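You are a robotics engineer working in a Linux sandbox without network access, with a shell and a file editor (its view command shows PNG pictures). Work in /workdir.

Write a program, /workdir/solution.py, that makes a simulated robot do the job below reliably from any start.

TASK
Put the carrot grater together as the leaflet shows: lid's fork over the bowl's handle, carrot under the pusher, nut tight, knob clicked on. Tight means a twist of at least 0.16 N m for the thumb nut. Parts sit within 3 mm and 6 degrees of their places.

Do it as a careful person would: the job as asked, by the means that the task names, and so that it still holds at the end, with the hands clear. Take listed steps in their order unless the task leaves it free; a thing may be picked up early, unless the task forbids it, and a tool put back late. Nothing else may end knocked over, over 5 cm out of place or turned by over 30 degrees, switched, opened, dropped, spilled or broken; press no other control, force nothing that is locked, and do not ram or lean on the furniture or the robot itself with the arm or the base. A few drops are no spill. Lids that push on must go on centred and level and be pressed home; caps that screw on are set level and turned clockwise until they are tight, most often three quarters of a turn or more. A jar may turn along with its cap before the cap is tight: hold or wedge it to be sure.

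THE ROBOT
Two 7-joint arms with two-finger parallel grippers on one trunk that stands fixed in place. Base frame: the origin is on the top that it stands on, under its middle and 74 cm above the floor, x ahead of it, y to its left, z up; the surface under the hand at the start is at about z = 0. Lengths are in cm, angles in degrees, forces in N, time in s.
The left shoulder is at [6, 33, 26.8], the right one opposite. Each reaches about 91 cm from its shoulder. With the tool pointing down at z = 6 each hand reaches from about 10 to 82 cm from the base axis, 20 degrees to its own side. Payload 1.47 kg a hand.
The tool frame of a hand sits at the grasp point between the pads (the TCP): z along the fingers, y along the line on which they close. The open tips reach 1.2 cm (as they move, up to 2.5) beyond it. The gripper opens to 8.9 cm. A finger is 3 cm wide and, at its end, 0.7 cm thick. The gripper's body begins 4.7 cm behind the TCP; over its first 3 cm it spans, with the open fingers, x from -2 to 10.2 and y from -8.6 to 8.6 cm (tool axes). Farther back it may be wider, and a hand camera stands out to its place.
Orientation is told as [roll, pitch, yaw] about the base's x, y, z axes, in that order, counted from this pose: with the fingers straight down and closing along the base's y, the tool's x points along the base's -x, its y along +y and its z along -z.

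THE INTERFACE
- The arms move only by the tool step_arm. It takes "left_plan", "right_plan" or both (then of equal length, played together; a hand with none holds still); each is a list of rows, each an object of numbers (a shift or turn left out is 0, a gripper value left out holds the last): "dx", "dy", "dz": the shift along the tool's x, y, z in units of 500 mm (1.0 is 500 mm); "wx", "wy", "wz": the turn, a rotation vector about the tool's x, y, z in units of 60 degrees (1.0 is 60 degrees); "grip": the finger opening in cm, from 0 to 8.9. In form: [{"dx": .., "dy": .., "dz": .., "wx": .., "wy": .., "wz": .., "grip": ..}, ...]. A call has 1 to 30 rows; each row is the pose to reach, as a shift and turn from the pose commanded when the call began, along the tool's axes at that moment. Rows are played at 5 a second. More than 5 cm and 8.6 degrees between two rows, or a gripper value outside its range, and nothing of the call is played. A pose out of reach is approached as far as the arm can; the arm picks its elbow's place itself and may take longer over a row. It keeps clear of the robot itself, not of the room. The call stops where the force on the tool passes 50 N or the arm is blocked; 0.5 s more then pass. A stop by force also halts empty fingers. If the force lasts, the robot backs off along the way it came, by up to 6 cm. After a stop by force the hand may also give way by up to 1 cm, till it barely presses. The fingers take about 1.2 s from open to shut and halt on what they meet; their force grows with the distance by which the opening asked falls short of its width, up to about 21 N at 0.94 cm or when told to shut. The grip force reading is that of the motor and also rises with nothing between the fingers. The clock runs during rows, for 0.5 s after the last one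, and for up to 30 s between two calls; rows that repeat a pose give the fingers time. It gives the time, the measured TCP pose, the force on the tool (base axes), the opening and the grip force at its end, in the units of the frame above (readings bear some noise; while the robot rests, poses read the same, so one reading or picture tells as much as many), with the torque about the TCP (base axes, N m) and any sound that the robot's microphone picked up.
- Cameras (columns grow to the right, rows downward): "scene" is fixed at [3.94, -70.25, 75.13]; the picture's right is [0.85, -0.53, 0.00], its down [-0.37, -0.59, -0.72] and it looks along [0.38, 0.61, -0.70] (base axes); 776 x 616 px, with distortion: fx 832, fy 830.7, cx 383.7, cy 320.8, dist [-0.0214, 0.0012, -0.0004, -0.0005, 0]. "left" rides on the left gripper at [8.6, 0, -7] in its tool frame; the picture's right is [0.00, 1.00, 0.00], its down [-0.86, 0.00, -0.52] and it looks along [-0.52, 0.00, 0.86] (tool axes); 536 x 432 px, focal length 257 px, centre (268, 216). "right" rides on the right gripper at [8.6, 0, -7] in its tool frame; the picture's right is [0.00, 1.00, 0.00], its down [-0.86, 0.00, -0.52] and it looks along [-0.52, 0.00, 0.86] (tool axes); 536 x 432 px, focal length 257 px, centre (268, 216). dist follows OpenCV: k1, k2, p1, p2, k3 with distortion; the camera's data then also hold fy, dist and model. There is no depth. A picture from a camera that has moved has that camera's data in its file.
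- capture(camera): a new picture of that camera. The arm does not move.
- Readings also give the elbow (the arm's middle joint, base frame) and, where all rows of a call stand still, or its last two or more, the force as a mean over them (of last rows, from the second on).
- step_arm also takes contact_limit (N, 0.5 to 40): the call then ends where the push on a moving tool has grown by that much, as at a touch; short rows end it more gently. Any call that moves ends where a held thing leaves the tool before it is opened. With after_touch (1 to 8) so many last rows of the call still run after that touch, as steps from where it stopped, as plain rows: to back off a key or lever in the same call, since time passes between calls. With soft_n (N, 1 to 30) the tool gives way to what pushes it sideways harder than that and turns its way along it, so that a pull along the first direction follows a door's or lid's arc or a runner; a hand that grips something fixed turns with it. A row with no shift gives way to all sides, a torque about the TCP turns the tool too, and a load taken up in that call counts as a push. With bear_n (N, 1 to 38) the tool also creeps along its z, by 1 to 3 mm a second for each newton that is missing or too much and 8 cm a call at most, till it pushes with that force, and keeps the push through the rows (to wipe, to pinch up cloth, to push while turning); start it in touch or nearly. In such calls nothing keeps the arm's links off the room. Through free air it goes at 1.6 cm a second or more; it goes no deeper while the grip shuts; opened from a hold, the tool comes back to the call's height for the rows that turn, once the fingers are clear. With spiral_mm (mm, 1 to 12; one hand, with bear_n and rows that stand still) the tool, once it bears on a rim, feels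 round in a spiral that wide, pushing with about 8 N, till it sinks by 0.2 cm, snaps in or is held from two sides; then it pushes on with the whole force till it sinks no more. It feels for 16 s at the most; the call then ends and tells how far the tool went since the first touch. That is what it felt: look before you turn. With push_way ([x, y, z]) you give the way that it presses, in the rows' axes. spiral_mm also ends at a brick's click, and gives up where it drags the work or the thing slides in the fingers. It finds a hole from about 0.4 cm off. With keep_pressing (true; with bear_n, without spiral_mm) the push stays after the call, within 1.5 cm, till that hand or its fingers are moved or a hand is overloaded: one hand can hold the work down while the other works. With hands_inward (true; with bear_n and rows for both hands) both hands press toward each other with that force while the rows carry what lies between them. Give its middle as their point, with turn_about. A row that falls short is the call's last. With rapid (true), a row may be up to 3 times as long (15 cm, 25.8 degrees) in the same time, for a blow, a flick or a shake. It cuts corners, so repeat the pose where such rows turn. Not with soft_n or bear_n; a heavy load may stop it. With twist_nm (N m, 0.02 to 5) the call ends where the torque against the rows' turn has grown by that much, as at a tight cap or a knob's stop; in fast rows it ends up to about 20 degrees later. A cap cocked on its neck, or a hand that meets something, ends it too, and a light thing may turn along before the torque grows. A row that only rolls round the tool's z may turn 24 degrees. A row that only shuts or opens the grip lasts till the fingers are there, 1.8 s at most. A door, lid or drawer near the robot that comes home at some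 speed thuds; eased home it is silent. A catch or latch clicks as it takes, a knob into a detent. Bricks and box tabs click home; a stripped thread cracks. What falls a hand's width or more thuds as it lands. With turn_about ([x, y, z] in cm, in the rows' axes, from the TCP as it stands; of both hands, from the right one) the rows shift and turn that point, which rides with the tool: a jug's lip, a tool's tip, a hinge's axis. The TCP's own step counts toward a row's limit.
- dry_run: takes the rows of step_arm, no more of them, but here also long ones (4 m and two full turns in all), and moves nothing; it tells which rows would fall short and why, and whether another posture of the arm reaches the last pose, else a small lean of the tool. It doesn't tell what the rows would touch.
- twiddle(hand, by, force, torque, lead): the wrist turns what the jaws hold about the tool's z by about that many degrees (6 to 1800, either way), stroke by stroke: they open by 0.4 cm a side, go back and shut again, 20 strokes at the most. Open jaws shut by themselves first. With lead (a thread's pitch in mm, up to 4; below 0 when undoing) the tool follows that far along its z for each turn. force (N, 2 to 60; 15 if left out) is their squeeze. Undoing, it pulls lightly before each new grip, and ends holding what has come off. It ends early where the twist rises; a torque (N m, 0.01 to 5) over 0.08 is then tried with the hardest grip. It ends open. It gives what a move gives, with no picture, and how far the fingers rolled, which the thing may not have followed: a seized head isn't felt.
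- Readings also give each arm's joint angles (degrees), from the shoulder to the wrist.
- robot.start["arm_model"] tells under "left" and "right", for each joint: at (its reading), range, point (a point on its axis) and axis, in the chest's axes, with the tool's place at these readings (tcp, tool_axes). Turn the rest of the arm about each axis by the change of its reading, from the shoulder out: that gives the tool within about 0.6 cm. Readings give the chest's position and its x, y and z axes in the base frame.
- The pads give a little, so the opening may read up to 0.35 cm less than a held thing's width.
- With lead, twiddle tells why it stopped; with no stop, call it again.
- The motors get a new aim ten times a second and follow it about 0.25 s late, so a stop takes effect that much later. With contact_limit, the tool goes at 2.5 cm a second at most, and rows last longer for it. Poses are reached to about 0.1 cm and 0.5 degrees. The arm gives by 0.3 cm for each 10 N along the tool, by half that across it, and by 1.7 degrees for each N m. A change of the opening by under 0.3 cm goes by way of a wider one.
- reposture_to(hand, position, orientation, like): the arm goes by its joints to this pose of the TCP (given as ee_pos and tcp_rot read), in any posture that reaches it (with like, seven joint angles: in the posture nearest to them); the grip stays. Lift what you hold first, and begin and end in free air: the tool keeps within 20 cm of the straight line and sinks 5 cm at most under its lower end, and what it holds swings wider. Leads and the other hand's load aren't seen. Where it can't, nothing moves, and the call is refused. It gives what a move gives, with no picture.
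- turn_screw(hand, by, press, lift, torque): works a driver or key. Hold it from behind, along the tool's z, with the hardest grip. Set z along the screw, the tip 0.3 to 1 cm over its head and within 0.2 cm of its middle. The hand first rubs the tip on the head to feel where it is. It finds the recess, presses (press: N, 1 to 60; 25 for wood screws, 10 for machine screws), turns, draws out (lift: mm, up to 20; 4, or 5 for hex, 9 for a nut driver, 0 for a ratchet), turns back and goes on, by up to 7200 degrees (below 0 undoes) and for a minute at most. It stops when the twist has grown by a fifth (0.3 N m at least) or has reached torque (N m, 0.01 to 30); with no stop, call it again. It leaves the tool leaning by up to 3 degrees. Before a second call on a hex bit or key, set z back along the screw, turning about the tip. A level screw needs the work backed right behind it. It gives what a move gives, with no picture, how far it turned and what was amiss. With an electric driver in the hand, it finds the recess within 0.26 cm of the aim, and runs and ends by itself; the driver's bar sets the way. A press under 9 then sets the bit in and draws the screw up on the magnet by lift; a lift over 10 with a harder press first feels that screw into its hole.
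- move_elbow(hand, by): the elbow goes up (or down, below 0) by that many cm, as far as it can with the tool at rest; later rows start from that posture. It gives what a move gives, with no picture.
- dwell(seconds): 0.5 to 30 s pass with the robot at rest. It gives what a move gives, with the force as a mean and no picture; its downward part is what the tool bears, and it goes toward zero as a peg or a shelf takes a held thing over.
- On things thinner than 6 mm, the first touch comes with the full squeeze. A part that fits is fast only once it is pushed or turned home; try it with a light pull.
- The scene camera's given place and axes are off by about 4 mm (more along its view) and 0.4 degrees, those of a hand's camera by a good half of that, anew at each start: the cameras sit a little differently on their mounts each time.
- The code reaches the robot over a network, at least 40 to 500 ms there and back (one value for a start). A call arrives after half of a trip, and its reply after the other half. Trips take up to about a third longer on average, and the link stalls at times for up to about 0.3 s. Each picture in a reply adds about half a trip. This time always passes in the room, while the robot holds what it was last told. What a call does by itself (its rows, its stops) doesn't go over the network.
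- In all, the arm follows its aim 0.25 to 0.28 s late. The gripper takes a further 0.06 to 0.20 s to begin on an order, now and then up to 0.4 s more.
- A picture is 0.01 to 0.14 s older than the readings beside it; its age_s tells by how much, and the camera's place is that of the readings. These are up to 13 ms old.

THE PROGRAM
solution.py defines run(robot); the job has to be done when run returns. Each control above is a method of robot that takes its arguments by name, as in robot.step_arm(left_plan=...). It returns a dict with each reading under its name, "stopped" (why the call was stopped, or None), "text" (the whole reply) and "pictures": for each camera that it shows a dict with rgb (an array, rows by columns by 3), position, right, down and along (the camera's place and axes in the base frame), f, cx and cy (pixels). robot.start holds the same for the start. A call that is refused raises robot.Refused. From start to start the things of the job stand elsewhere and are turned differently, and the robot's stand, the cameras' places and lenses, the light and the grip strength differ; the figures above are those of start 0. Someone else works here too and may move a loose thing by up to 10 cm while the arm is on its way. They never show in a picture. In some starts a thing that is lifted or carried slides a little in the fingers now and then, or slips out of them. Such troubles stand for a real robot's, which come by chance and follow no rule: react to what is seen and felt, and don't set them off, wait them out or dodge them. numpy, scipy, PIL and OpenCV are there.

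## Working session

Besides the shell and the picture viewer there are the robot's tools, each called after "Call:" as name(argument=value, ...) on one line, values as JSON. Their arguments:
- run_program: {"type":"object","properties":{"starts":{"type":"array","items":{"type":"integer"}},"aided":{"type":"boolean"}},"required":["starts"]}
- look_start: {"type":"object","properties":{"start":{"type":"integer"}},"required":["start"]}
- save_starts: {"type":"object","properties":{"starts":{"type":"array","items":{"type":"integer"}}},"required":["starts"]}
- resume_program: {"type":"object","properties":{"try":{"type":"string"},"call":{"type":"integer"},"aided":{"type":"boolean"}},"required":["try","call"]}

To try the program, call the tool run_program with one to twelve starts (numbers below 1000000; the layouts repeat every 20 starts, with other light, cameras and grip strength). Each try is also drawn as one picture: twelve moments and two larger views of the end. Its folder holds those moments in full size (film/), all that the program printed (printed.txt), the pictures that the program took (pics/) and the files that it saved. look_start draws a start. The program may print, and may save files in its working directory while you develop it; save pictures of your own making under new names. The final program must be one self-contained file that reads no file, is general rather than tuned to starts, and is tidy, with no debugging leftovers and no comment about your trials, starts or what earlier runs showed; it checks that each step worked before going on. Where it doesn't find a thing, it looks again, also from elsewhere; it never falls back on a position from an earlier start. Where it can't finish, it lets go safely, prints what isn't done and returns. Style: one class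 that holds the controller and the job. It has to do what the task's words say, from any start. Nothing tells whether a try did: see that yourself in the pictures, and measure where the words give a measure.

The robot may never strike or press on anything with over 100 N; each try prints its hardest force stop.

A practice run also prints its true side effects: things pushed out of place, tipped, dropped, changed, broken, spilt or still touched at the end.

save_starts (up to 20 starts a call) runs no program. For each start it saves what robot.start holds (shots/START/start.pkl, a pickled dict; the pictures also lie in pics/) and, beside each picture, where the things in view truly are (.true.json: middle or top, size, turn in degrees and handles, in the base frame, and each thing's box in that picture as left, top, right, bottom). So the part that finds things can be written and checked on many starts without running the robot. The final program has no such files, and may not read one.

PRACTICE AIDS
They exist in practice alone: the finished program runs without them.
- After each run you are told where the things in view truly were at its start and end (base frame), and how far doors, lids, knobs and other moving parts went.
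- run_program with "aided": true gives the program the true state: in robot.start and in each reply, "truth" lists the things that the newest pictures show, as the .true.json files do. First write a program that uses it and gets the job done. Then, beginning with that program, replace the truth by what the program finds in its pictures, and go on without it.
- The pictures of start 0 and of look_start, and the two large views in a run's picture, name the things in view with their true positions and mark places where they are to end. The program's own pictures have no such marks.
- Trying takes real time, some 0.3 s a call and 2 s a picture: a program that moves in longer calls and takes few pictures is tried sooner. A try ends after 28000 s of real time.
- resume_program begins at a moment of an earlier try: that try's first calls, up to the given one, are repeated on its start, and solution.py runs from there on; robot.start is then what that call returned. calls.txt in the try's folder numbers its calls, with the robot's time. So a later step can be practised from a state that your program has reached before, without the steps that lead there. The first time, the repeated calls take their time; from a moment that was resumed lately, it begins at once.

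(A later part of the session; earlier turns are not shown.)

```bash
cd /workdir; ls; ls dev runs shots | head -100; cat dev/base.py; cat dev/kin.py
```

```text
dev
pics
runs
shots
solution.py
start0
dev:
all.py
base.py
k1.py
kin.py
mont.py
over0.png
over1.png
overview.py
t1.png
t2.png
zoom.py

runs:
002_start1
003_start0
004_start0
005_start0
006_start0
007_start0
008_start0
009_start0
010_start0
011_start0
012_start0
013_start0
014_start0
015_start0
016_start0
017_start0
018_start0
019_start0

shots:
0
1
10
11
12
13
14
15
16
17
18
19
2
3
4
5
6
7
8
9
import numpy as np, cv2, pickle, json
from scipy.spatial.transform import Rotation as Rot
R0 = np.diag([-1., 1., -1.])
def rpy(r): return Rot.from_euler('xyz', r, degrees=True).as_matrix() @ R0
def rv(v): return Rot.from_rotvec(v, degrees=True).as_matrix()
class B:
    def __init__(s, robot):
        s.r = robot; s.last = robot.start; s.n = 0; s.verbose = True
        s.cmd = {h: s.pose(h) for h in ('left', 'right')}
    def pose(s, h): return np.array(s.last[h + '_ee_pos']), rpy(s.last[h + '_tcp_rot'])
    def note(s, out, tag=''):
        if 'left_ee_pos' in out: s.last = out
        return out
    def rows(s, h, p, R, grip=None, step=4.5, astep=8., hold=0):
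        p0, Ra = s.cmd[h]
        d = Ra.T @ (np.array(p, float) - p0); w = Rot.from_matrix(Ra.T @ R).as_rotvec(degrees=True)
        n = max(1, int(np.ceil(max(np.linalg.norm(d) / step, np.linalg.norm(w) / astep))))
        rows = []
        for i in list(range(1, n + 1)) + [n] * hold:
            f = i / n
            row = dict(zip(('dx', 'dy', 'dz', 'wx', 'wy', 'wz'), map(float, np.r_[d * f / 50, w * f / 60])))
            if grip is not None: row['grip'] = grip
            rows.append(row)
        return rows, d, w
    def go(s, h, p, R=None, grip=None, step=4.5, astep=8., hold=0, **kw):
        p0, Ra = s.cmd[h]; p = np.array(p, float)
        R = Ra if R is None else R
        rows, d, w = s.rows(h, p, R, grip, step, astep, hold)
        if len(rows) > 30:
            s.go(h, p0 + Ra @ d * .5, Ra @ rv(w * .5), grip, step, astep, 0, **kw)
            return s.go(h, p, R, grip, step, astep, hold, **kw)
        out = s.note(s.r.step_arm(**{h + '_plan': rows}, **kw))
        q, Q = s.pose(h)
        s.cmd[h] = (p, R)
        e = Rot.from_matrix(Q @ R.T).as_rotvec(degrees=True)
        if out['stopped'] or np.linalg.norm(q - p) > 1 or np.linalg.norm(e) > 3: s.cmd[h] = (q, Q)
        extra = [l for l in out['text'].split('\n') if not l.startswith(('time', 'left', 'right', 'chest'))]
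        if s.verbose: print('go', h, np.round(p, 2), 'err', np.round(q - p, 2), np.round(e, 1), 'F', out[h + '_wrist_force'], 'T', out[h + '_torque'], 'g', out[h + '_grip_width'], out['stopped'], 't', out['time'], extra or '')
        return out
    def exact(s, h, p, R=None, n=3, tol=.03):
        p = np.array(p, float); R = s.cmd[h][1] if R is None else R
        for i in range(n):
            q, Q = s.pose(h); c, C = s.cmd[h]
            e = Rot.from_matrix(Q @ R.T).as_rotvec(degrees=True)
            print('   exact', np.round(q - p, 2), np.round(e, 2))
            if np.linalg.norm(q - p) < tol and np.linalg.norm(e) < .2: break
            v, s.verbose = s.verbose, False
            s.go(h, c + p - q, R @ Q.T @ C, hold=2)
            s.verbose = v
        q, Q = s.pose(h); print('   exact end', np.round(q - p, 2), np.round(Rot.from_matrix(Q @ R.T).as_rotvec(degrees=True), 2))
    def grip(s, h, g):
        out = s.note(s.r.step_arm(**{h + '_plan': [{'grip': g}]}))
        print('grip', h, g, out[h + '_grip_width'], out[h + '_gripper_force'], 'F', out[h + '_wrist_force'], 't', out['time'], out['stopped'])
        return out
    def shot(s, cam, name):
        out = s.r.capture(camera=cam)
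        p = dict(out['pictures'][cam]); p['truth'] = out.get('truth')
        p['read'] = {k: v for k, v in s.last.items() if k not in ('pictures', 'text', 'truth', 'arm_model')}
        pickle.dump(p, open(name + '.pkl', 'wb'))
        cv2.imwrite(name + '.png', p['rgb'][:, :, ::-1])
        return out
def cam_pose(eye, at, up=None):
    """tool pose such that the hand camera is at eye looking at 'at'; picture's down along 'up' hint"""
    a = np.array(at, float) - eye; a /= np.linalg.norm(a)
    dn = np.array(up, float); dn = dn - a * (dn @ a); dn /= np.linalg.norm(dn)
    rt = np.cross(dn, a)
    C = np.array([[0, 1, 0], [-.8556, 0, -.5176], [-.5176, 0, .8556]]).T
    R = np.c_[rt, dn, a] @ C.T
    u, _, v = np.linalg.svd(R); R = u @ v
    return np.array(eye) - R @ np.array([8.6, 0, -7]), R
def look(at, az, el, dist):
    at = np.array(at, float)
    hd = np.array([np.cos(np.radians(az)), np.sin(np.radians(az)), 0])
    eye = at - hd * dist * np.cos(np.radians(el)) + np.array([0, 0, dist * np.sin(np.radians(el))])
    return cam_pose(eye, at, hd * np.sin(np.radians(el)) + np.array([0, 0, np.cos(np.radians(el))]))
def brief(out, h):
    extra = [l for l in out['text'].split('\n') if not l.startswith(('time', 'left_', 'right_', 'chest')) and 'joints allow' not in l]
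    return f"{out[h + '_ee_pos']} {out[h + '_tcp_rot']} F {out[h + '_wrist_force']} T {out[h + '_torque']} g {out[h + '_grip_width']} t {out['time']} {extra}"
class C(B):
    def tr(s, name, cam='scene'):
        out = s.r.capture(camera=cam)
        r = [t for t in out['truth'] if any(n in t['name'] for n in name.split(','))]
        print('   TRUE', [(t['name'], t['centre'], t['yaw'], t['tilt'], t['foot_top_z']) for t in r]); return r[0] if r else None
    def call(s, h, rows, **kw):
        out = s.note(s.r.step_arm(**{h + '_plan': rows}, **kw)); s.cmd[h] = s.pose(h)
        print('call', kw, brief(out, h)); return out
    def spiral(s, h, n=6, mm=4):
        return s.call(h, [{}] * 3, bear_n=n, spiral_mm=mm, push_way=[float(v) for v in s.cmd[h][1].T @ [0, 0, -1]])
    def down(s, h, d, step=.5, lim=6, **kw):
        v, s.verbose = s.verbose, False
        out = s.go(h, s.cmd[h][0] - [0, 0, d], step=step, contact_limit=lim, **kw); s.verbose = v
        print('down', d, brief(out, h)[:200]); return out
    def up(s, h, d):
        v, s.verbose = s.verbose, False
        s.go(h, s.cmd[h][0] + [0, 0, d], step=2); s.verbose = v
    def repo(s, h, p, R, like=None):
        o = Rot.from_matrix(R @ R0).as_euler('xyz', degrees=True)
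        kw = {'like': like} if like else {}
        out = s.note(s.r.reposture_to(hand=h, position=[float(v) for v in p], orientation=[float(v) for v in o], **kw)); s.cmd[h] = (np.array(p, float), R)
        print('repo', brief(out, h), out[h + '_joint angles'])
class Kin:
    def __init__(s, m, chest=(0, 0, 26.8)):
        s.at = np.array(m['at']); s.lo, s.hi = np.array(m['range']).T
        s.pt = np.array(m['point']) + chest; s.ax = np.array(m['axis']); s.ax /= np.linalg.norm(s.ax, axis=1)[:, None]
        s.tcp = np.array(m['tcp']) + chest; s.R = np.array(m['tool_axes']).T
    def fk(s, q):
        R, t = np.eye(3), np.zeros(3); P, A = [], []
        Rs = Rot.from_rotvec(s.ax * np.radians(np.array(q) - s.at)[:, None]).as_matrix()
        for i in range(7):
            P.append(R @ s.pt[i] + t); A.append(R @ s.ax[i])
            t = t + R @ (s.pt[i] - Rs[i] @ s.pt[i]); R = R @ Rs[i]
        return R @ s.tcp + t, R @ s.R, np.array(P), np.array(A)
    def ik(s, p, R, q, n=80):
        q = np.array(q, float)
        for i in range(n):
            c, C, P, A = s.fk(q)
            e = np.r_[(p - c) / 30, Rot.from_matrix(R @ C.T).as_rotvec()]
            J = np.vstack([np.cross(A, c - P).T / 30, A.T, [0, 0, .05, 0, 0, 0, 0]])
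            d = np.linalg.solve(J.T @ J + 1e-3 * np.eye(7), J.T @ np.r_[e, -.05 * np.radians(q[2])])
            q += np.degrees(d / max(1, np.abs(d).max() / .4))
        q[6] = (q[6] + 180) % 360 - 180
        return q, np.linalg.norm(e)
def tool(heading, tilt):
    """camera side toward heading (deg); tilt>0: the tool leans toward the camera side (camera low)"""
    return rv([0, 0, heading + 180]) @ rv([0, -tilt, 0]) @ R0
```

```bash
cd /workdir; cat solution.py | tail -120; cat dev/mont.py dev/zoom.py; cat runs/018_start0/calls.txt | tail -60
```

```text
        p0, Ra = s.cmd[h]
        d = Ra.T @ (np.array(p, float) - p0); w = Rot.from_matrix(Ra.T @ R).as_rotvec(degrees=True)
        n = max(1, int(np.ceil(max(np.linalg.norm(d) / step, np.linalg.norm(w) / astep))))
        rows = []
        for i in list(range(1, n + 1)) + [n] * hold:
            f = i / n
            row = dict(zip(('dx', 'dy', 'dz', 'wx', 'wy', 'wz'), map(float, np.r_[d * f / 50, w * f / 60])))
            if grip is not None: row['grip'] = grip
            rows.append(row)
        return rows, d, w
    def go(s, h, p, R=None, grip=None, step=4.5, astep=8., hold=0, **kw):
        p0, Ra = s.cmd[h]; p = np.array(p, float)
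        R = Ra if R is None else R
        rows, d, w = s.rows(h, p, R, grip, step, astep, hold)
        if len(rows) > 30:
            s.go(h, p0 + Ra @ d * .5, Ra @ rv(w * .5), grip, step, astep, 0, **kw)
            return s.go(h, p, R, grip, step, astep, hold, **kw)
        out = s.note(s.r.step_arm(**{h + '_plan': rows}, **kw))
        q, Q = s.pose(h)
        s.cmd[h] = (p, R)
        e = Rot.from_matrix(Q @ R.T).as_rotvec(degrees=True)
        if out['stopped'] or np.linalg.norm(q - p) > 1 or np.linalg.norm(e) > 3: s.cmd[h] = (q, Q)
        extra = [l for l in out['text'].split('\n') if not l.startswith(('time', 'left', 'right', 'chest'))]
        if s.verbose: print('go', h, np.round(p, 2), 'err', np.round(q - p, 2), np.round(e, 1), 'F', out[h + '_wrist_force'], 'T', out[h + '_torque'], 'g', out[h + '_grip_width'], out['stopped'], 't', out['time'], extra or '')
        return out
    def exact(s, h, p, R=None, n=3, tol=.03):
        p = np.array(p, float); R = s.cmd[h][1] if R is None else R
        for i in range(n):
            q, Q = s.pose(h); c, C = s.cmd[h]
            e = Rot.from_matrix(Q @ R.T).as_rotvec(degrees=True)
            print('   exact', np.round(q - p, 2), np.round(e, 2))
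            if np.linalg.norm(q - p) < tol and np.linalg.norm(e) < .2: break
            v, s.verbose = s.verbose, False
            s.go(h, c + p - q, R @ Q.T @ C, hold=2)
            s.verbose = v
        q, Q = s.pose(h); print('   exact end', np.round(q - p, 2), np.round(Rot.from_matrix(Q @ R.T).as_rotvec(degrees=True), 2))
    def grip(s, h, g):
        out = s.note(s.r.step_arm(**{h + '_plan': [{'grip': g}]}))
        print('grip', h, g, out[h + '_grip_width'], out[h + '_gripper_force'], 'F', out[h + '_wrist_force'], 't', out['time'], out['stopped'])
        return out
    def shot(s, cam, name):
        out = s.r.capture(camera=cam)
        p = dict(out['pictures'][cam]); p['truth'] = out.get('truth')
        p['read'] = {k: v for k, v in s.last.items() if k not in ('pictures', 'text', 'truth', 'arm_model')}
        pickle.dump(p, open(name + '.pkl', 'wb'))
        cv2.imwrite(name + '.png', p['rgb'][:, :, ::-1])
        return out
def cam_pose(eye, at, up=None):
    """tool pose such that the hand camera is at eye looking at 'at'; picture's down along 'up' hint"""
    a = np.array(at, float) - eye; a /= np.linalg.norm(a)
    dn = np.array(up, float); dn = dn - a * (dn @ a); dn /= np.linalg.norm(dn)
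    rt = np.cross(dn, a)
    C = np.array([[0, 1, 0], [-.8556, 0, -.5176], [-.5176, 0, .8556]]).T
    R = np.c_[rt, dn, a] @ C.T
    u, _, v = np.linalg.svd(R); R = u @ v
    return np.array(eye) - R @ np.array([8.6, 0, -7]), R
def look(at, az, el, dist):
    at = np.array(at, float)
    hd = np.array([np.cos(np.radians(az)), np.sin(np.radians(az)), 0])
    eye = at - hd * dist * np.cos(np.radians(el)) + np.array([0, 0, dist * np.sin(np.radians(el))])
    return cam_pose(eye, at, hd * np.sin(np.radians(el)) + np.array([0, 0, np.cos(np.radians(el))]))
def brief(out, h):
    extra = [l for l in out['text'].split('\n') if not l.startswith(('time', 'left_', 'right_', 'chest')) and 'joints allow' not in l]
    return f"{out[h + '_ee_pos']} {out[h + '_tcp_rot']} F {out[h + '_wrist_force']} T {out[h + '_torque']} g {out[h + '_grip_width']} t {out['time']} {extra}"
class C(B):
    def tr(s, name, cam='scene'):
        out = s.r.capture(camera=cam)
        r = [t for t in out['truth'] if any(n in t['name'] for n in name.split(','))]
        print('   TRUE', [(t['name'], t['centre'], t['yaw'], t['tilt'], t['foot_top_z']) for t in r]); return r[0] if r else None
    def call(s, h, rows, **kw):
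        out = s.note(s.r.step_arm(**{h + '_plan': rows}, **kw)); s.cmd[h] = s.pose(h)
        print('call', kw, brief(out, h)); return out
    def spiral(s, h, n=6, mm=4):
        return s.call(h, [{}] * 3, bear_n=n, spiral_mm=mm, push_way=[float(v) for v in s.cmd[h][1].T @ [0, 0, -1]])
    def down(s, h, d, step=.5, lim=6, **kw):
        v, s.verbose = s.verbose, False
        out = s.go(h, s.cmd[h][0] - [0, 0, d], step=step, contact_limit=lim, **kw); s.verbose = v
        print('down', d, brief(out, h)[:200]); return out
    def up(s, h, d):
        v, s.verbose = s.verbose, False
        s.go(h, s.cmd[h][0] + [0, 0, d], step=2); s.verbose = v
    def repo(s, h, p, R, like=None):
        o = Rot.from_matrix(R @ R0).as_euler('xyz', degrees=True)
        kw = {'like': like} if like else {}
        out = s.note(s.r.reposture_to(hand=h, position=[float(v) for v in p], orientation=[float(v) for v in o], **kw)); s.cmd[h] = (np.array(p, float), R)
        print('repo', brief(out, h), out[h + '_joint angles'])
class Kin:
    def __init__(s, m, chest=(0, 0, 26.8)):
        s.at = np.array(m['at']); s.lo, s.hi = np.array(m['range']).T
        s.pt = np.array(m['point']) + chest; s.ax = np.array(m['axis']); s.ax /= np.linalg.norm(s.ax, axis=1)[:, None]
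        s.tcp = np.array(m['tcp']) + chest; s.R = np.array(m['tool_axes']).T
    def fk(s, q):
        R, t = np.eye(3), np.zeros(3); P, A = [], []
        Rs = Rot.from_rotvec(s.ax * np.radians(np.array(q) - s.at)[:, None]).as_matrix()
        for i in range(7):
            P.append(R @ s.pt[i] + t); A.append(R @ s.ax[i])
            t = t + R @ (s.pt[i] - Rs[i] @ s.pt[i]); R = R @ Rs[i]
        return R @ s.tcp + t, R @ s.R, np.array(P), np.array(A)
    def ik(s, p, R, q, n=80):
        q = np.array(q, float)
        for i in range(n):
            c, C, P, A = s.fk(q)
            e = np.r_[(p - c) / 30, Rot.from_matrix(R @ C.T).as_rotvec()]
            J = np.vstack([np.cross(A, c - P).T / 30, A.T, [0, 0, .05, 0, 0, 0, 0]])
            d = np.linalg.solve(J.T @ J + 1e-3 * np.eye(7), J.T @ np.r_[e, -.05 * np.radians(q[2])])
            q += np.degrees(d / max(1, np.abs(d).max() / .4))
        q[6] = (q[6] + 180) % 360 - 180
        return q, np.linalg.norm(e)
def tool(heading, tilt):
    """camera side toward heading (deg); tilt>0: the tool leans toward the camera side (camera low)"""
    return rv([0, 0, heading + 180]) @ rv([0, -tilt, 0]) @ R0
def run(robot):
    b = C(robot); b.verbose = False
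    h = 'right'
    b.tr('knob,crank arm', h)
    b.spiral(h, 4, 3); b.tr('knob,crank arm,bowl', h)
    for k in range(10):
        out = b.call(h, [{'dz': .15 / 50}] * 3); b.tr('knob,crank arm', h)
        if 'click' in out['text']: print(out.keys()); break
    b.shot(h, 'k0')
import cv2,numpy as np,sys
def mont(files,out,cols=3,scale=1.0,crop=None):
    L=[]
    for f in files:
        im=cv2.imread(f) if isinstance(f,str) else f
        if crop: im=im[crop[1]:crop[3],crop[0]:crop[2]]
        im=cv2.resize(im,None,fx=scale,fy=scale,interpolation=cv2.INTER_CUBIC)
        if isinstance(f,str): cv2.putText(im,f.split('/')[-1][:-4],(4,14),0,.5,(0,255,255),1)
        L.append(im)
    h=max(i.shape[0] for i in L); w=max(i.shape[1] for i in L)
    L=[cv2.copyMakeBorder(i,0,h-i.shape[0],0,w-i.shape[1],0) for i in L]
    while len(L)%cols: L.append(np.zeros_like(L[0]))
    cv2.imwrite(out,np.vstack([np.hstack(L[i:i+cols]) for i in range(0,len(L),cols)]))
if __name__=='__main__':
    d,cols,scale,crop=sys.argv[1],int(sys.argv[2]),float(sys.argv[3]),sys.argv[4]
    mont([f'{d}/{n}.png' for n in sys.argv[5:]],'/workdir/dev/t1.png',cols,scale,None if crop=='-' else [int(v) for v in crop.split(',')])
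import sys,cv2
from mont import mont
L=[]
for a in sys.argv[3:]:
    f,c=a.split(':'); x0,y0,x1,y1,s=[int(v) for v in c.split(',')]
    im=cv2.resize(cv2.imread(sys.argv[1]+'/'+f+'.png')[y0:y1,x0:x1],None,fx=s,fy=s,interpolation=cv2.INTER_CUBIC); L.append(im)
mont(L,'/workdir/dev/t1.png',int(sys.argv[2]))
263 464.8 s step_arm
264 466.2 s step_arm
265 466.3 s capture
266 467.7 s step_arm
267 467.8 s capture
268 469.2 s step_arm
269 469.3 s capture
270 470.7 s step_arm
271 470.8 s capture
272 472.2 s step_arm
273 472.2 s capture
274 473.7 s step_arm
275 473.8 s capture
276 475.2 s step_arm
277 475.2 s capture
278 476.7 s step_arm
279 479.9 s step_arm
280 479.9 s capture
281 483.2 s step_arm
282 483.2 s capture
283 486.5 s step_arm
284 486.5 s capture
285 488.6 s step_arm
286 490.0 s step_arm
287 492.2 s step_arm
288 493.2 s step_arm
289 493.2 s capture
290 493.3 s capture
291 494.6 s step_arm
292 494.6 s capture
293 496.6 s reposture_to
294 498.4 s step_arm
295 498.5 s capture
296 498.6 s capture
297 501.6 s step_arm
298 502.8 s step_arm
299 504.0 s step_arm
300 504.1 s capture
301 508.1 s step_arm
302 508.2 s capture
303 513.0 s step_arm
304 513.1 s capture
305 514.3 s step_arm
306 515.5 s step_arm
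307 516.7 s step_arm
308 516.8 s capture
309 518.6 s step_arm
310 518.6 s capture
311 519.9 s step_arm
312 519.9 s capture
313 521.1 s step_arm
314 521.2 s capture
315 522.4 s step_arm
316 522.5 s capture
317 523.7 s step_arm
318 523.8 s capture
319 525.0 s step_arm
320 525.1 s capture
321 526.3 s step_arm
322 526.4 s capture
```

View /workdir/start0/pics/000_scene.png

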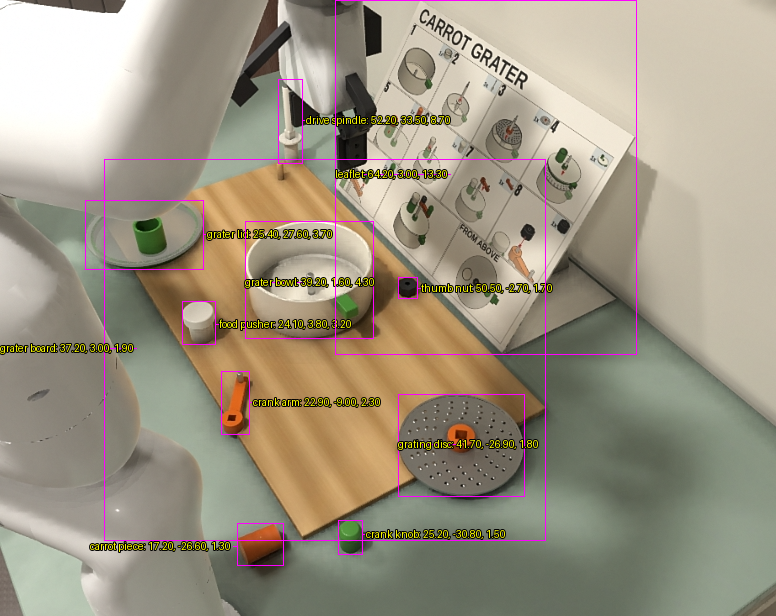

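View /workdir/dev/over0.png

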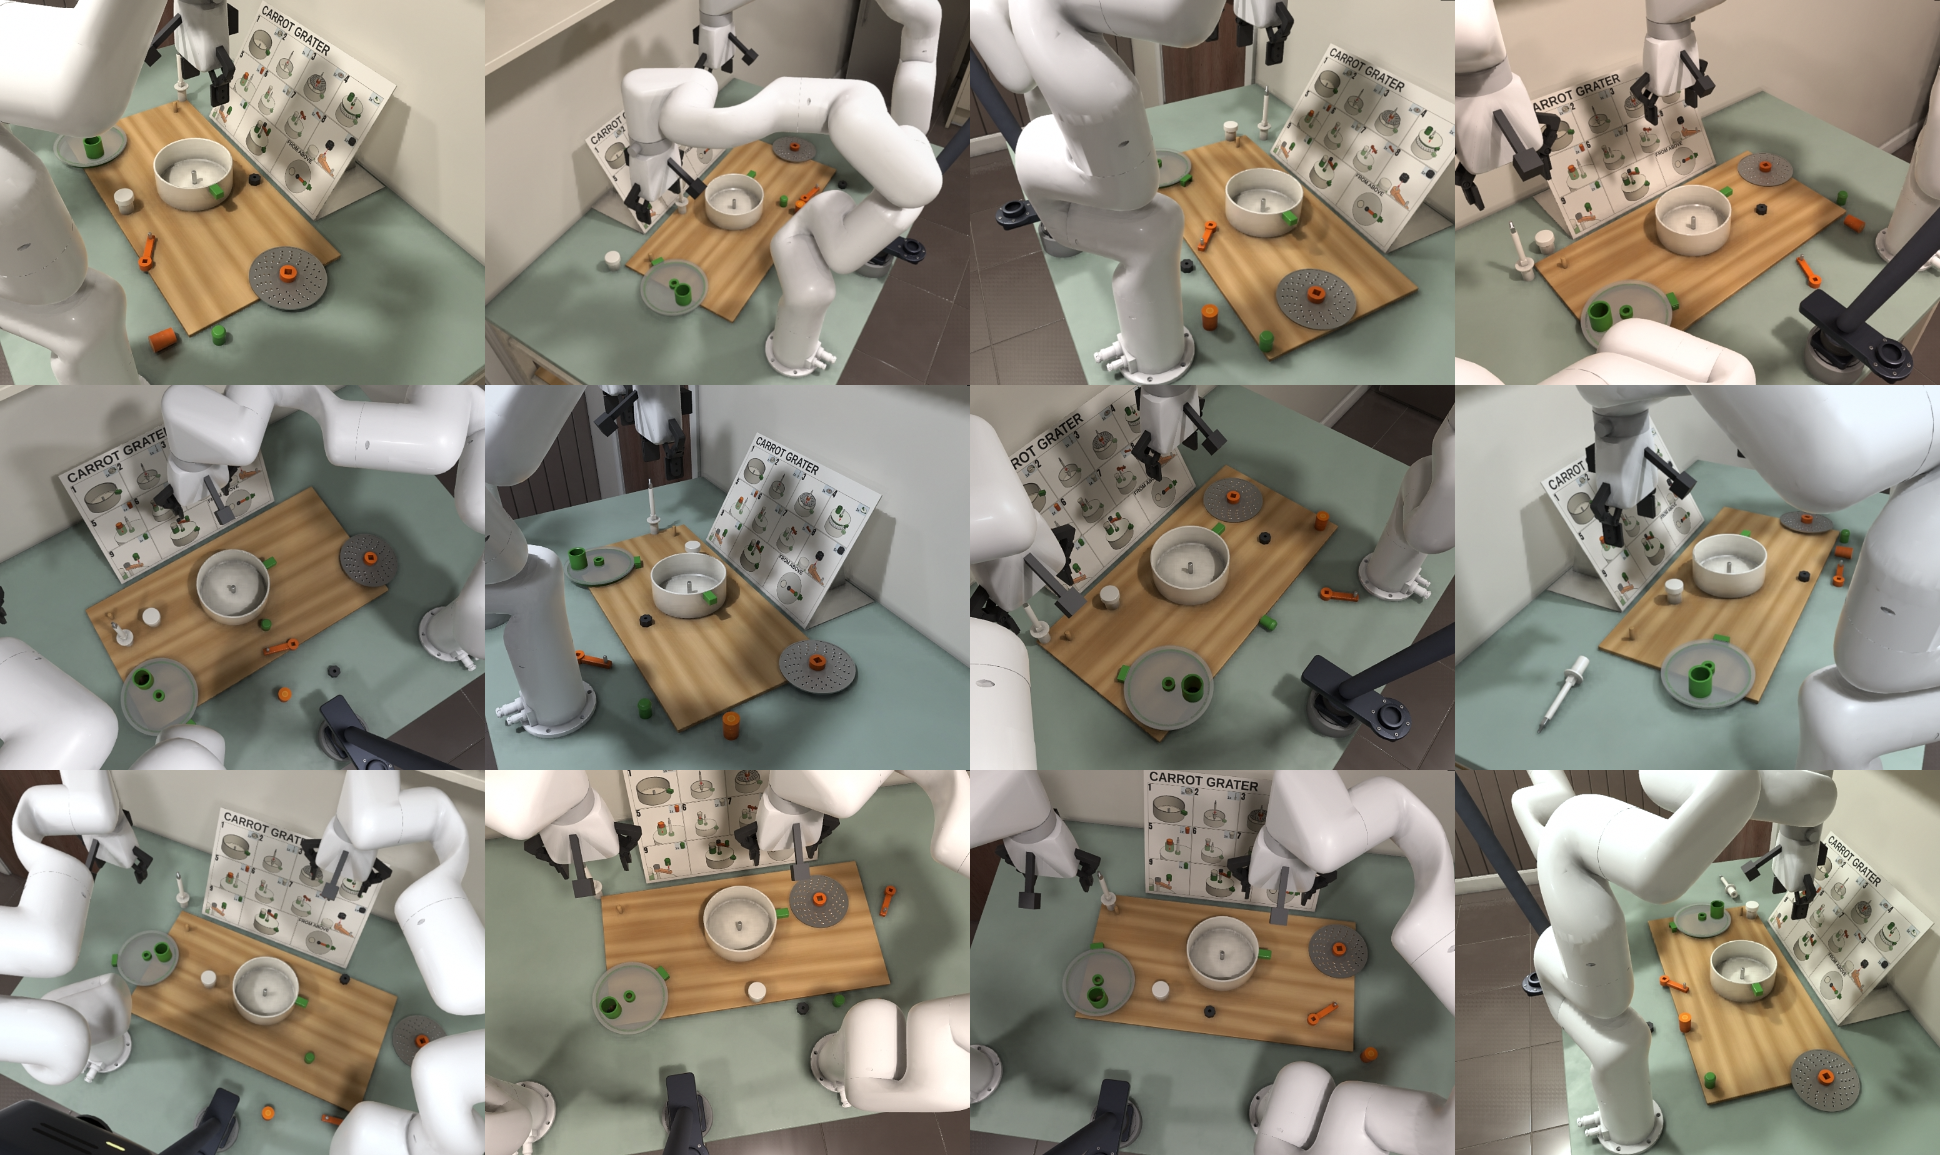

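```bash
cd /workdir; ls runs/004_start0 runs/018_start0 shots/0 shots/0/pics; python3 - <<'E'
import pickle
d=pickle.load(open('shots/0/start.pkl','rb'))
for k,v in d.items():
    if k=='pictures':
        for c,p in v.items(): print(c,{a:(b if a!='rgb' else b.shape) for a,b in p.items()})
    elif k!='text': print(k,v)
E
cat shots/0/pics/*scene.true.json
```

```text
runs/004_start0:
arm40.pkl
arm40.png
arm90.pkl
arm90.png
bowl50.pkl
bowl50.png
bowl90.pkl
bowl90.png
calls.txt
disc40.pkl
disc40.png
disc90.pkl
disc90.png
film
film.png
knob40.pkl
knob40.png
lid40.pkl
lid40.png
lid90.pkl
lid90.png
pics
printed.txt
push40.pkl
push40.png
solution.py
spin40.pkl
spin40.png
spin60.pkl
spin60.png

runs/018_start0:
calls.txt
film
film.png
h0.pkl
h0.png
h1.pkl
h1.png
h2.pkl
h2.png
h3.pkl
h3.png
pics
printed.txt
solution.py

shots/0:
pics
start.pkl

shots/0/pics:
000_left.json
000_left.png
000_left.true.json
000_right.json
000_right.png
000_right.true.json
000_scene.json
000_scene.png
000_scene.true.json
stopped None
time 0.0
left_ee_pos [40.67, 43.63, 31.67]
left_tcp_rot [0.0, 0.0, 0.0]
left_wrist_force [0.5, 0.2, -0.6]
left_torque [-0.01, 0.0, -0.01]
left_grip_width 8.9
left_gripper_force 0.1
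left_joint angles [-41.3, -24.3, 19.7, 124.5, 8.1, 78.7, 155.2]
left_elbow [1.41, 26.51, 55.68]
right_ee_pos [38.94, -4.28, 29.56]
right_tcp_rot [0.0, 0.0, 0.0]
right_wrist_force [-0.5, 0.8, 0.0]
right_torque [0.0, 0.02, -0.01]
right_grip_width 8.9
right_gripper_force 0.1
right_joint angles [36.8, -8.2, 4.0, 114.6, 0.6, 73.5, -139.4]
right_elbow [6.72, -32.16, 56.77]
chest position [-0.0, -0.0, 26.8]
chest axes [[1.0, 0.0004, 0.0], [-0.0004, 1.0, 0.0], [0.0, 0.0, 1.0]]
scene {'position': array([  3.94, -70.25,  75.13]), 'right': array([ 0.8476, -0.5307,  0.    ]), 'down': array([-0.3693, -0.5898, -0.7182]), 'along': array([ 0.3811,  0.6087, -0.6959]), 'f': 832.0, 'cx': 383.7, 'cy': 320.8, 'fy': 830.7, 'dist': array([-0.0214,  0.0012, -0.0004, -0.0005,  0.    ]), 'model': 'radial', 'age_s': 0.026, 'rgb': (616, 776, 3)}
right {'position': array([30.28, -4.25, 36.54]), 'right': array([8.e-04, 1.e+00, 1.e-04]), 'down': array([ 8.556e-01, -7.000e-04,  5.176e-01]), 'along': array([ 5.176e-01, -3.000e-04, -8.556e-01]), 'f': 257.3, 'cx': 268.0, 'cy': 216.0, 'age_s': 0.026, 'rgb': (432, 536, 3)}
left {'position': array([32.17, 43.62, 38.77]), 'right': array([1.e-03, 1.e+00, 1.e-04]), 'down': array([ 0.8557, -0.0009,  0.5175]), 'along': array([ 5.175e-01, -4.000e-04, -8.557e-01]), 'f': 257.3, 'cx': 268.0, 'cy': 216.0, 'age_s': 0.053, 'rgb': (432, 536, 3)}
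arm_model {'left': {'at': [-41.29, -24.32, 19.68, 124.48, 8.13, 78.69, 155.17], 'range': [[-175.0, 175.0], [-116.0, 118.0], [-175.0, 175.0], [-3.0, 181.0], [-175.0, 175.0], [-95.0, 178.0], [-175.0, 175.0]], 'point': [[6.0, 33.0, 0.0], [6.0, 33.0, 0.0], [-3.07, 25.04, 26.7], [1.48, 26.68, 28.74], [33.78, 40.43, 29.54], [33.78, 40.43, 29.54], [40.68, 43.62, 19.85]], 'axis': [[0.0, 0.0, -1.0], [-0.6598, 0.7514, 0.0], [0.3095, 0.2718, -0.9112], [-0.3908, 0.91, 0.1387], [-0.8898, -0.412, 0.1961], [-0.4202, 0.9074, -0.0001], [-0.0001, 0.0, 1.0]], 'slides': [False, False, False, False, False, False, False], 'tcp': [40.68, 43.62, 4.87], 'tool_axes': [[-1.0, -0.0004, -0.0001], [-0.0004, 1.0, 0.0], [0.0001, 0.0, -1.0]]}, 'right': {'at': [36.82, -8.17, 3.98, 114.65, 0.59, 73.49, -139.43], 'range': [[-175.0, 175.0], [-116.0, 118.0], [-175.0, 175.0], [-3.0, 181.0], [-175.0, 175.0], [-95.0, 178.0], [-175.0, 175.0]], 'point': [[6.0, -33.0, 0.0], [6.0, -33.0, 0.0], [2.67, -35.49, 29.01], [6.6, -32.1, 29.75], [33.15, -9.23, 27.45], [33.15, -9.23, 27.45], [38.93, -4.29, 17.75]], 'axis': [[0.0, 0.0, 1.0], [-0.5993, 0.8005, 0.0], [-0.1137, -0.0851, 0.9899], [-0.6529, 0.7574, -0.0099], [0.7281, 0.6239, -0.284], [-0.6507, 0.7593, 0.0], [0.0001, 0.0001, -1.0]], 'slides': [False, False, False, False, False, False, False], 'tcp': [38.93, -4.29, 2.77], 'tool_axes': [[-1.0, -0.0004, -0.0001], [-0.0004, 1.0, 0.0001], [0.0001, 0.0001, -1.0]]}}
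{"time_s": 0.0, "things": [{"name": "drive spindle", "centre": [52.2, 33.5, 8.7], "size": [3.6, 3.6, 15.4], "yaw": 103.0, "tilt": 0, "foot_top_z": [1.0, 16.4], "box": [278, 79, 302, 163]}, {"name": "grating disc", "centre": [41.7, -26.9, 1.8], "size": [13.9, 13.9, 1.5], "yaw": -39.0, "tilt": 0, "foot_top_z": [1.0, 2.5], "box": [398, 394, 524, 496]}, {"name": "grater lid", "centre": [25.4, 27.6, 3.7], "size": [17.8, 16.4, 5.4], "yaw": 84.0, "tilt": 0, "foot_top_z": [1.0, 6.4], "box": [85, 200, 203, 269]}, {"name": "carrot piece", "centre": [17.2, -26.6, 1.3], "size": [2.8, 2.8, 3.8], "yaw": 88.0, "tilt": 88, "foot_top_z": [-0.4, 3.0], "box": [237, 523, 283, 565]}, {"name": "food pusher", "centre": [24.1, 3.8, 3.2], "size": [3.8, 3.8, 4.4], "yaw": -155.0, "tilt": 0, "foot_top_z": [1.0, 5.4], "box": [182, 301, 215, 344]}, {"name": "crank arm", "centre": [22.9, -9.0, 2.3], "size": [7.9, 2.4, 2.6], "yaw": 55.0, "tilt": 0, "foot_top_z": [1.0, 3.6], "box": [221, 371, 249, 434]}, {"name": "thumb nut", "centre": [50.5, -2.7, 1.7], "size": [2.6, 2.6, 1.4], "yaw": 158.0, "tilt": 0, "foot_top_z": [1.0, 2.4], "box": [398, 277, 417, 298]}, {"name": "crank knob", "centre": [25.2, -30.8, 1.5], "size": [2.4, 2.4, 3.0], "yaw": 59.0, "tilt": 0, "foot_top_z": [0.0, 3.0], "box": [338, 520, 362, 554]}, {"name": "grater bowl", "centre": [39.2, 1.6, 4.3], "size": [18.8, 16.1, 6.6], "yaw": -90.0, "tilt": 0, "foot_top_z": [1.0, 7.6], "box": [245, 221, 373, 338]}, {"name": "grater board", "centre": [37.2, 3.0, 1.9], "size": [62.0, 32.0, 3.8], "yaw": -90.0, "tilt": 0, "foot_top_z": [0.0, 3.8], "box": [104, 159, 545, 540]}, {"name": "leaflet", "centre": [64.2, 3.0, 13.3], "size": [42.0, 19.3, 26.5], "yaw": -90.0, "tilt": 0, "foot_top_z": [0.0, 26.5], "box": [335, 0, 636, 354]}]}
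```

```bash
cd /workdir; python3 dev/mont.py runs/004_start0 4 0.9 - bowl90 bowl50 disc90 disc40 arm90 arm40 knob40 lid90 lid40 push40 spin40 spin60; cp dev/t1.png dev/t2.png; ls runs/003_start0; python3 dev/mont.py runs/018_start0 2 1.5 - h0 h1 h2 h3
```

```text
a0.pkl
a0.png
calls.txt
film
film.png
leaf0.pkl
leaf0.png
leaf1.pkl
leaf1.png
leaf2.pkl
leaf2.png
leaf3.pkl
leaf3.png
leaf4.pkl
leaf4.png
leaf5.pkl
leaf5.png
pics
printed.txt
solution.py
```

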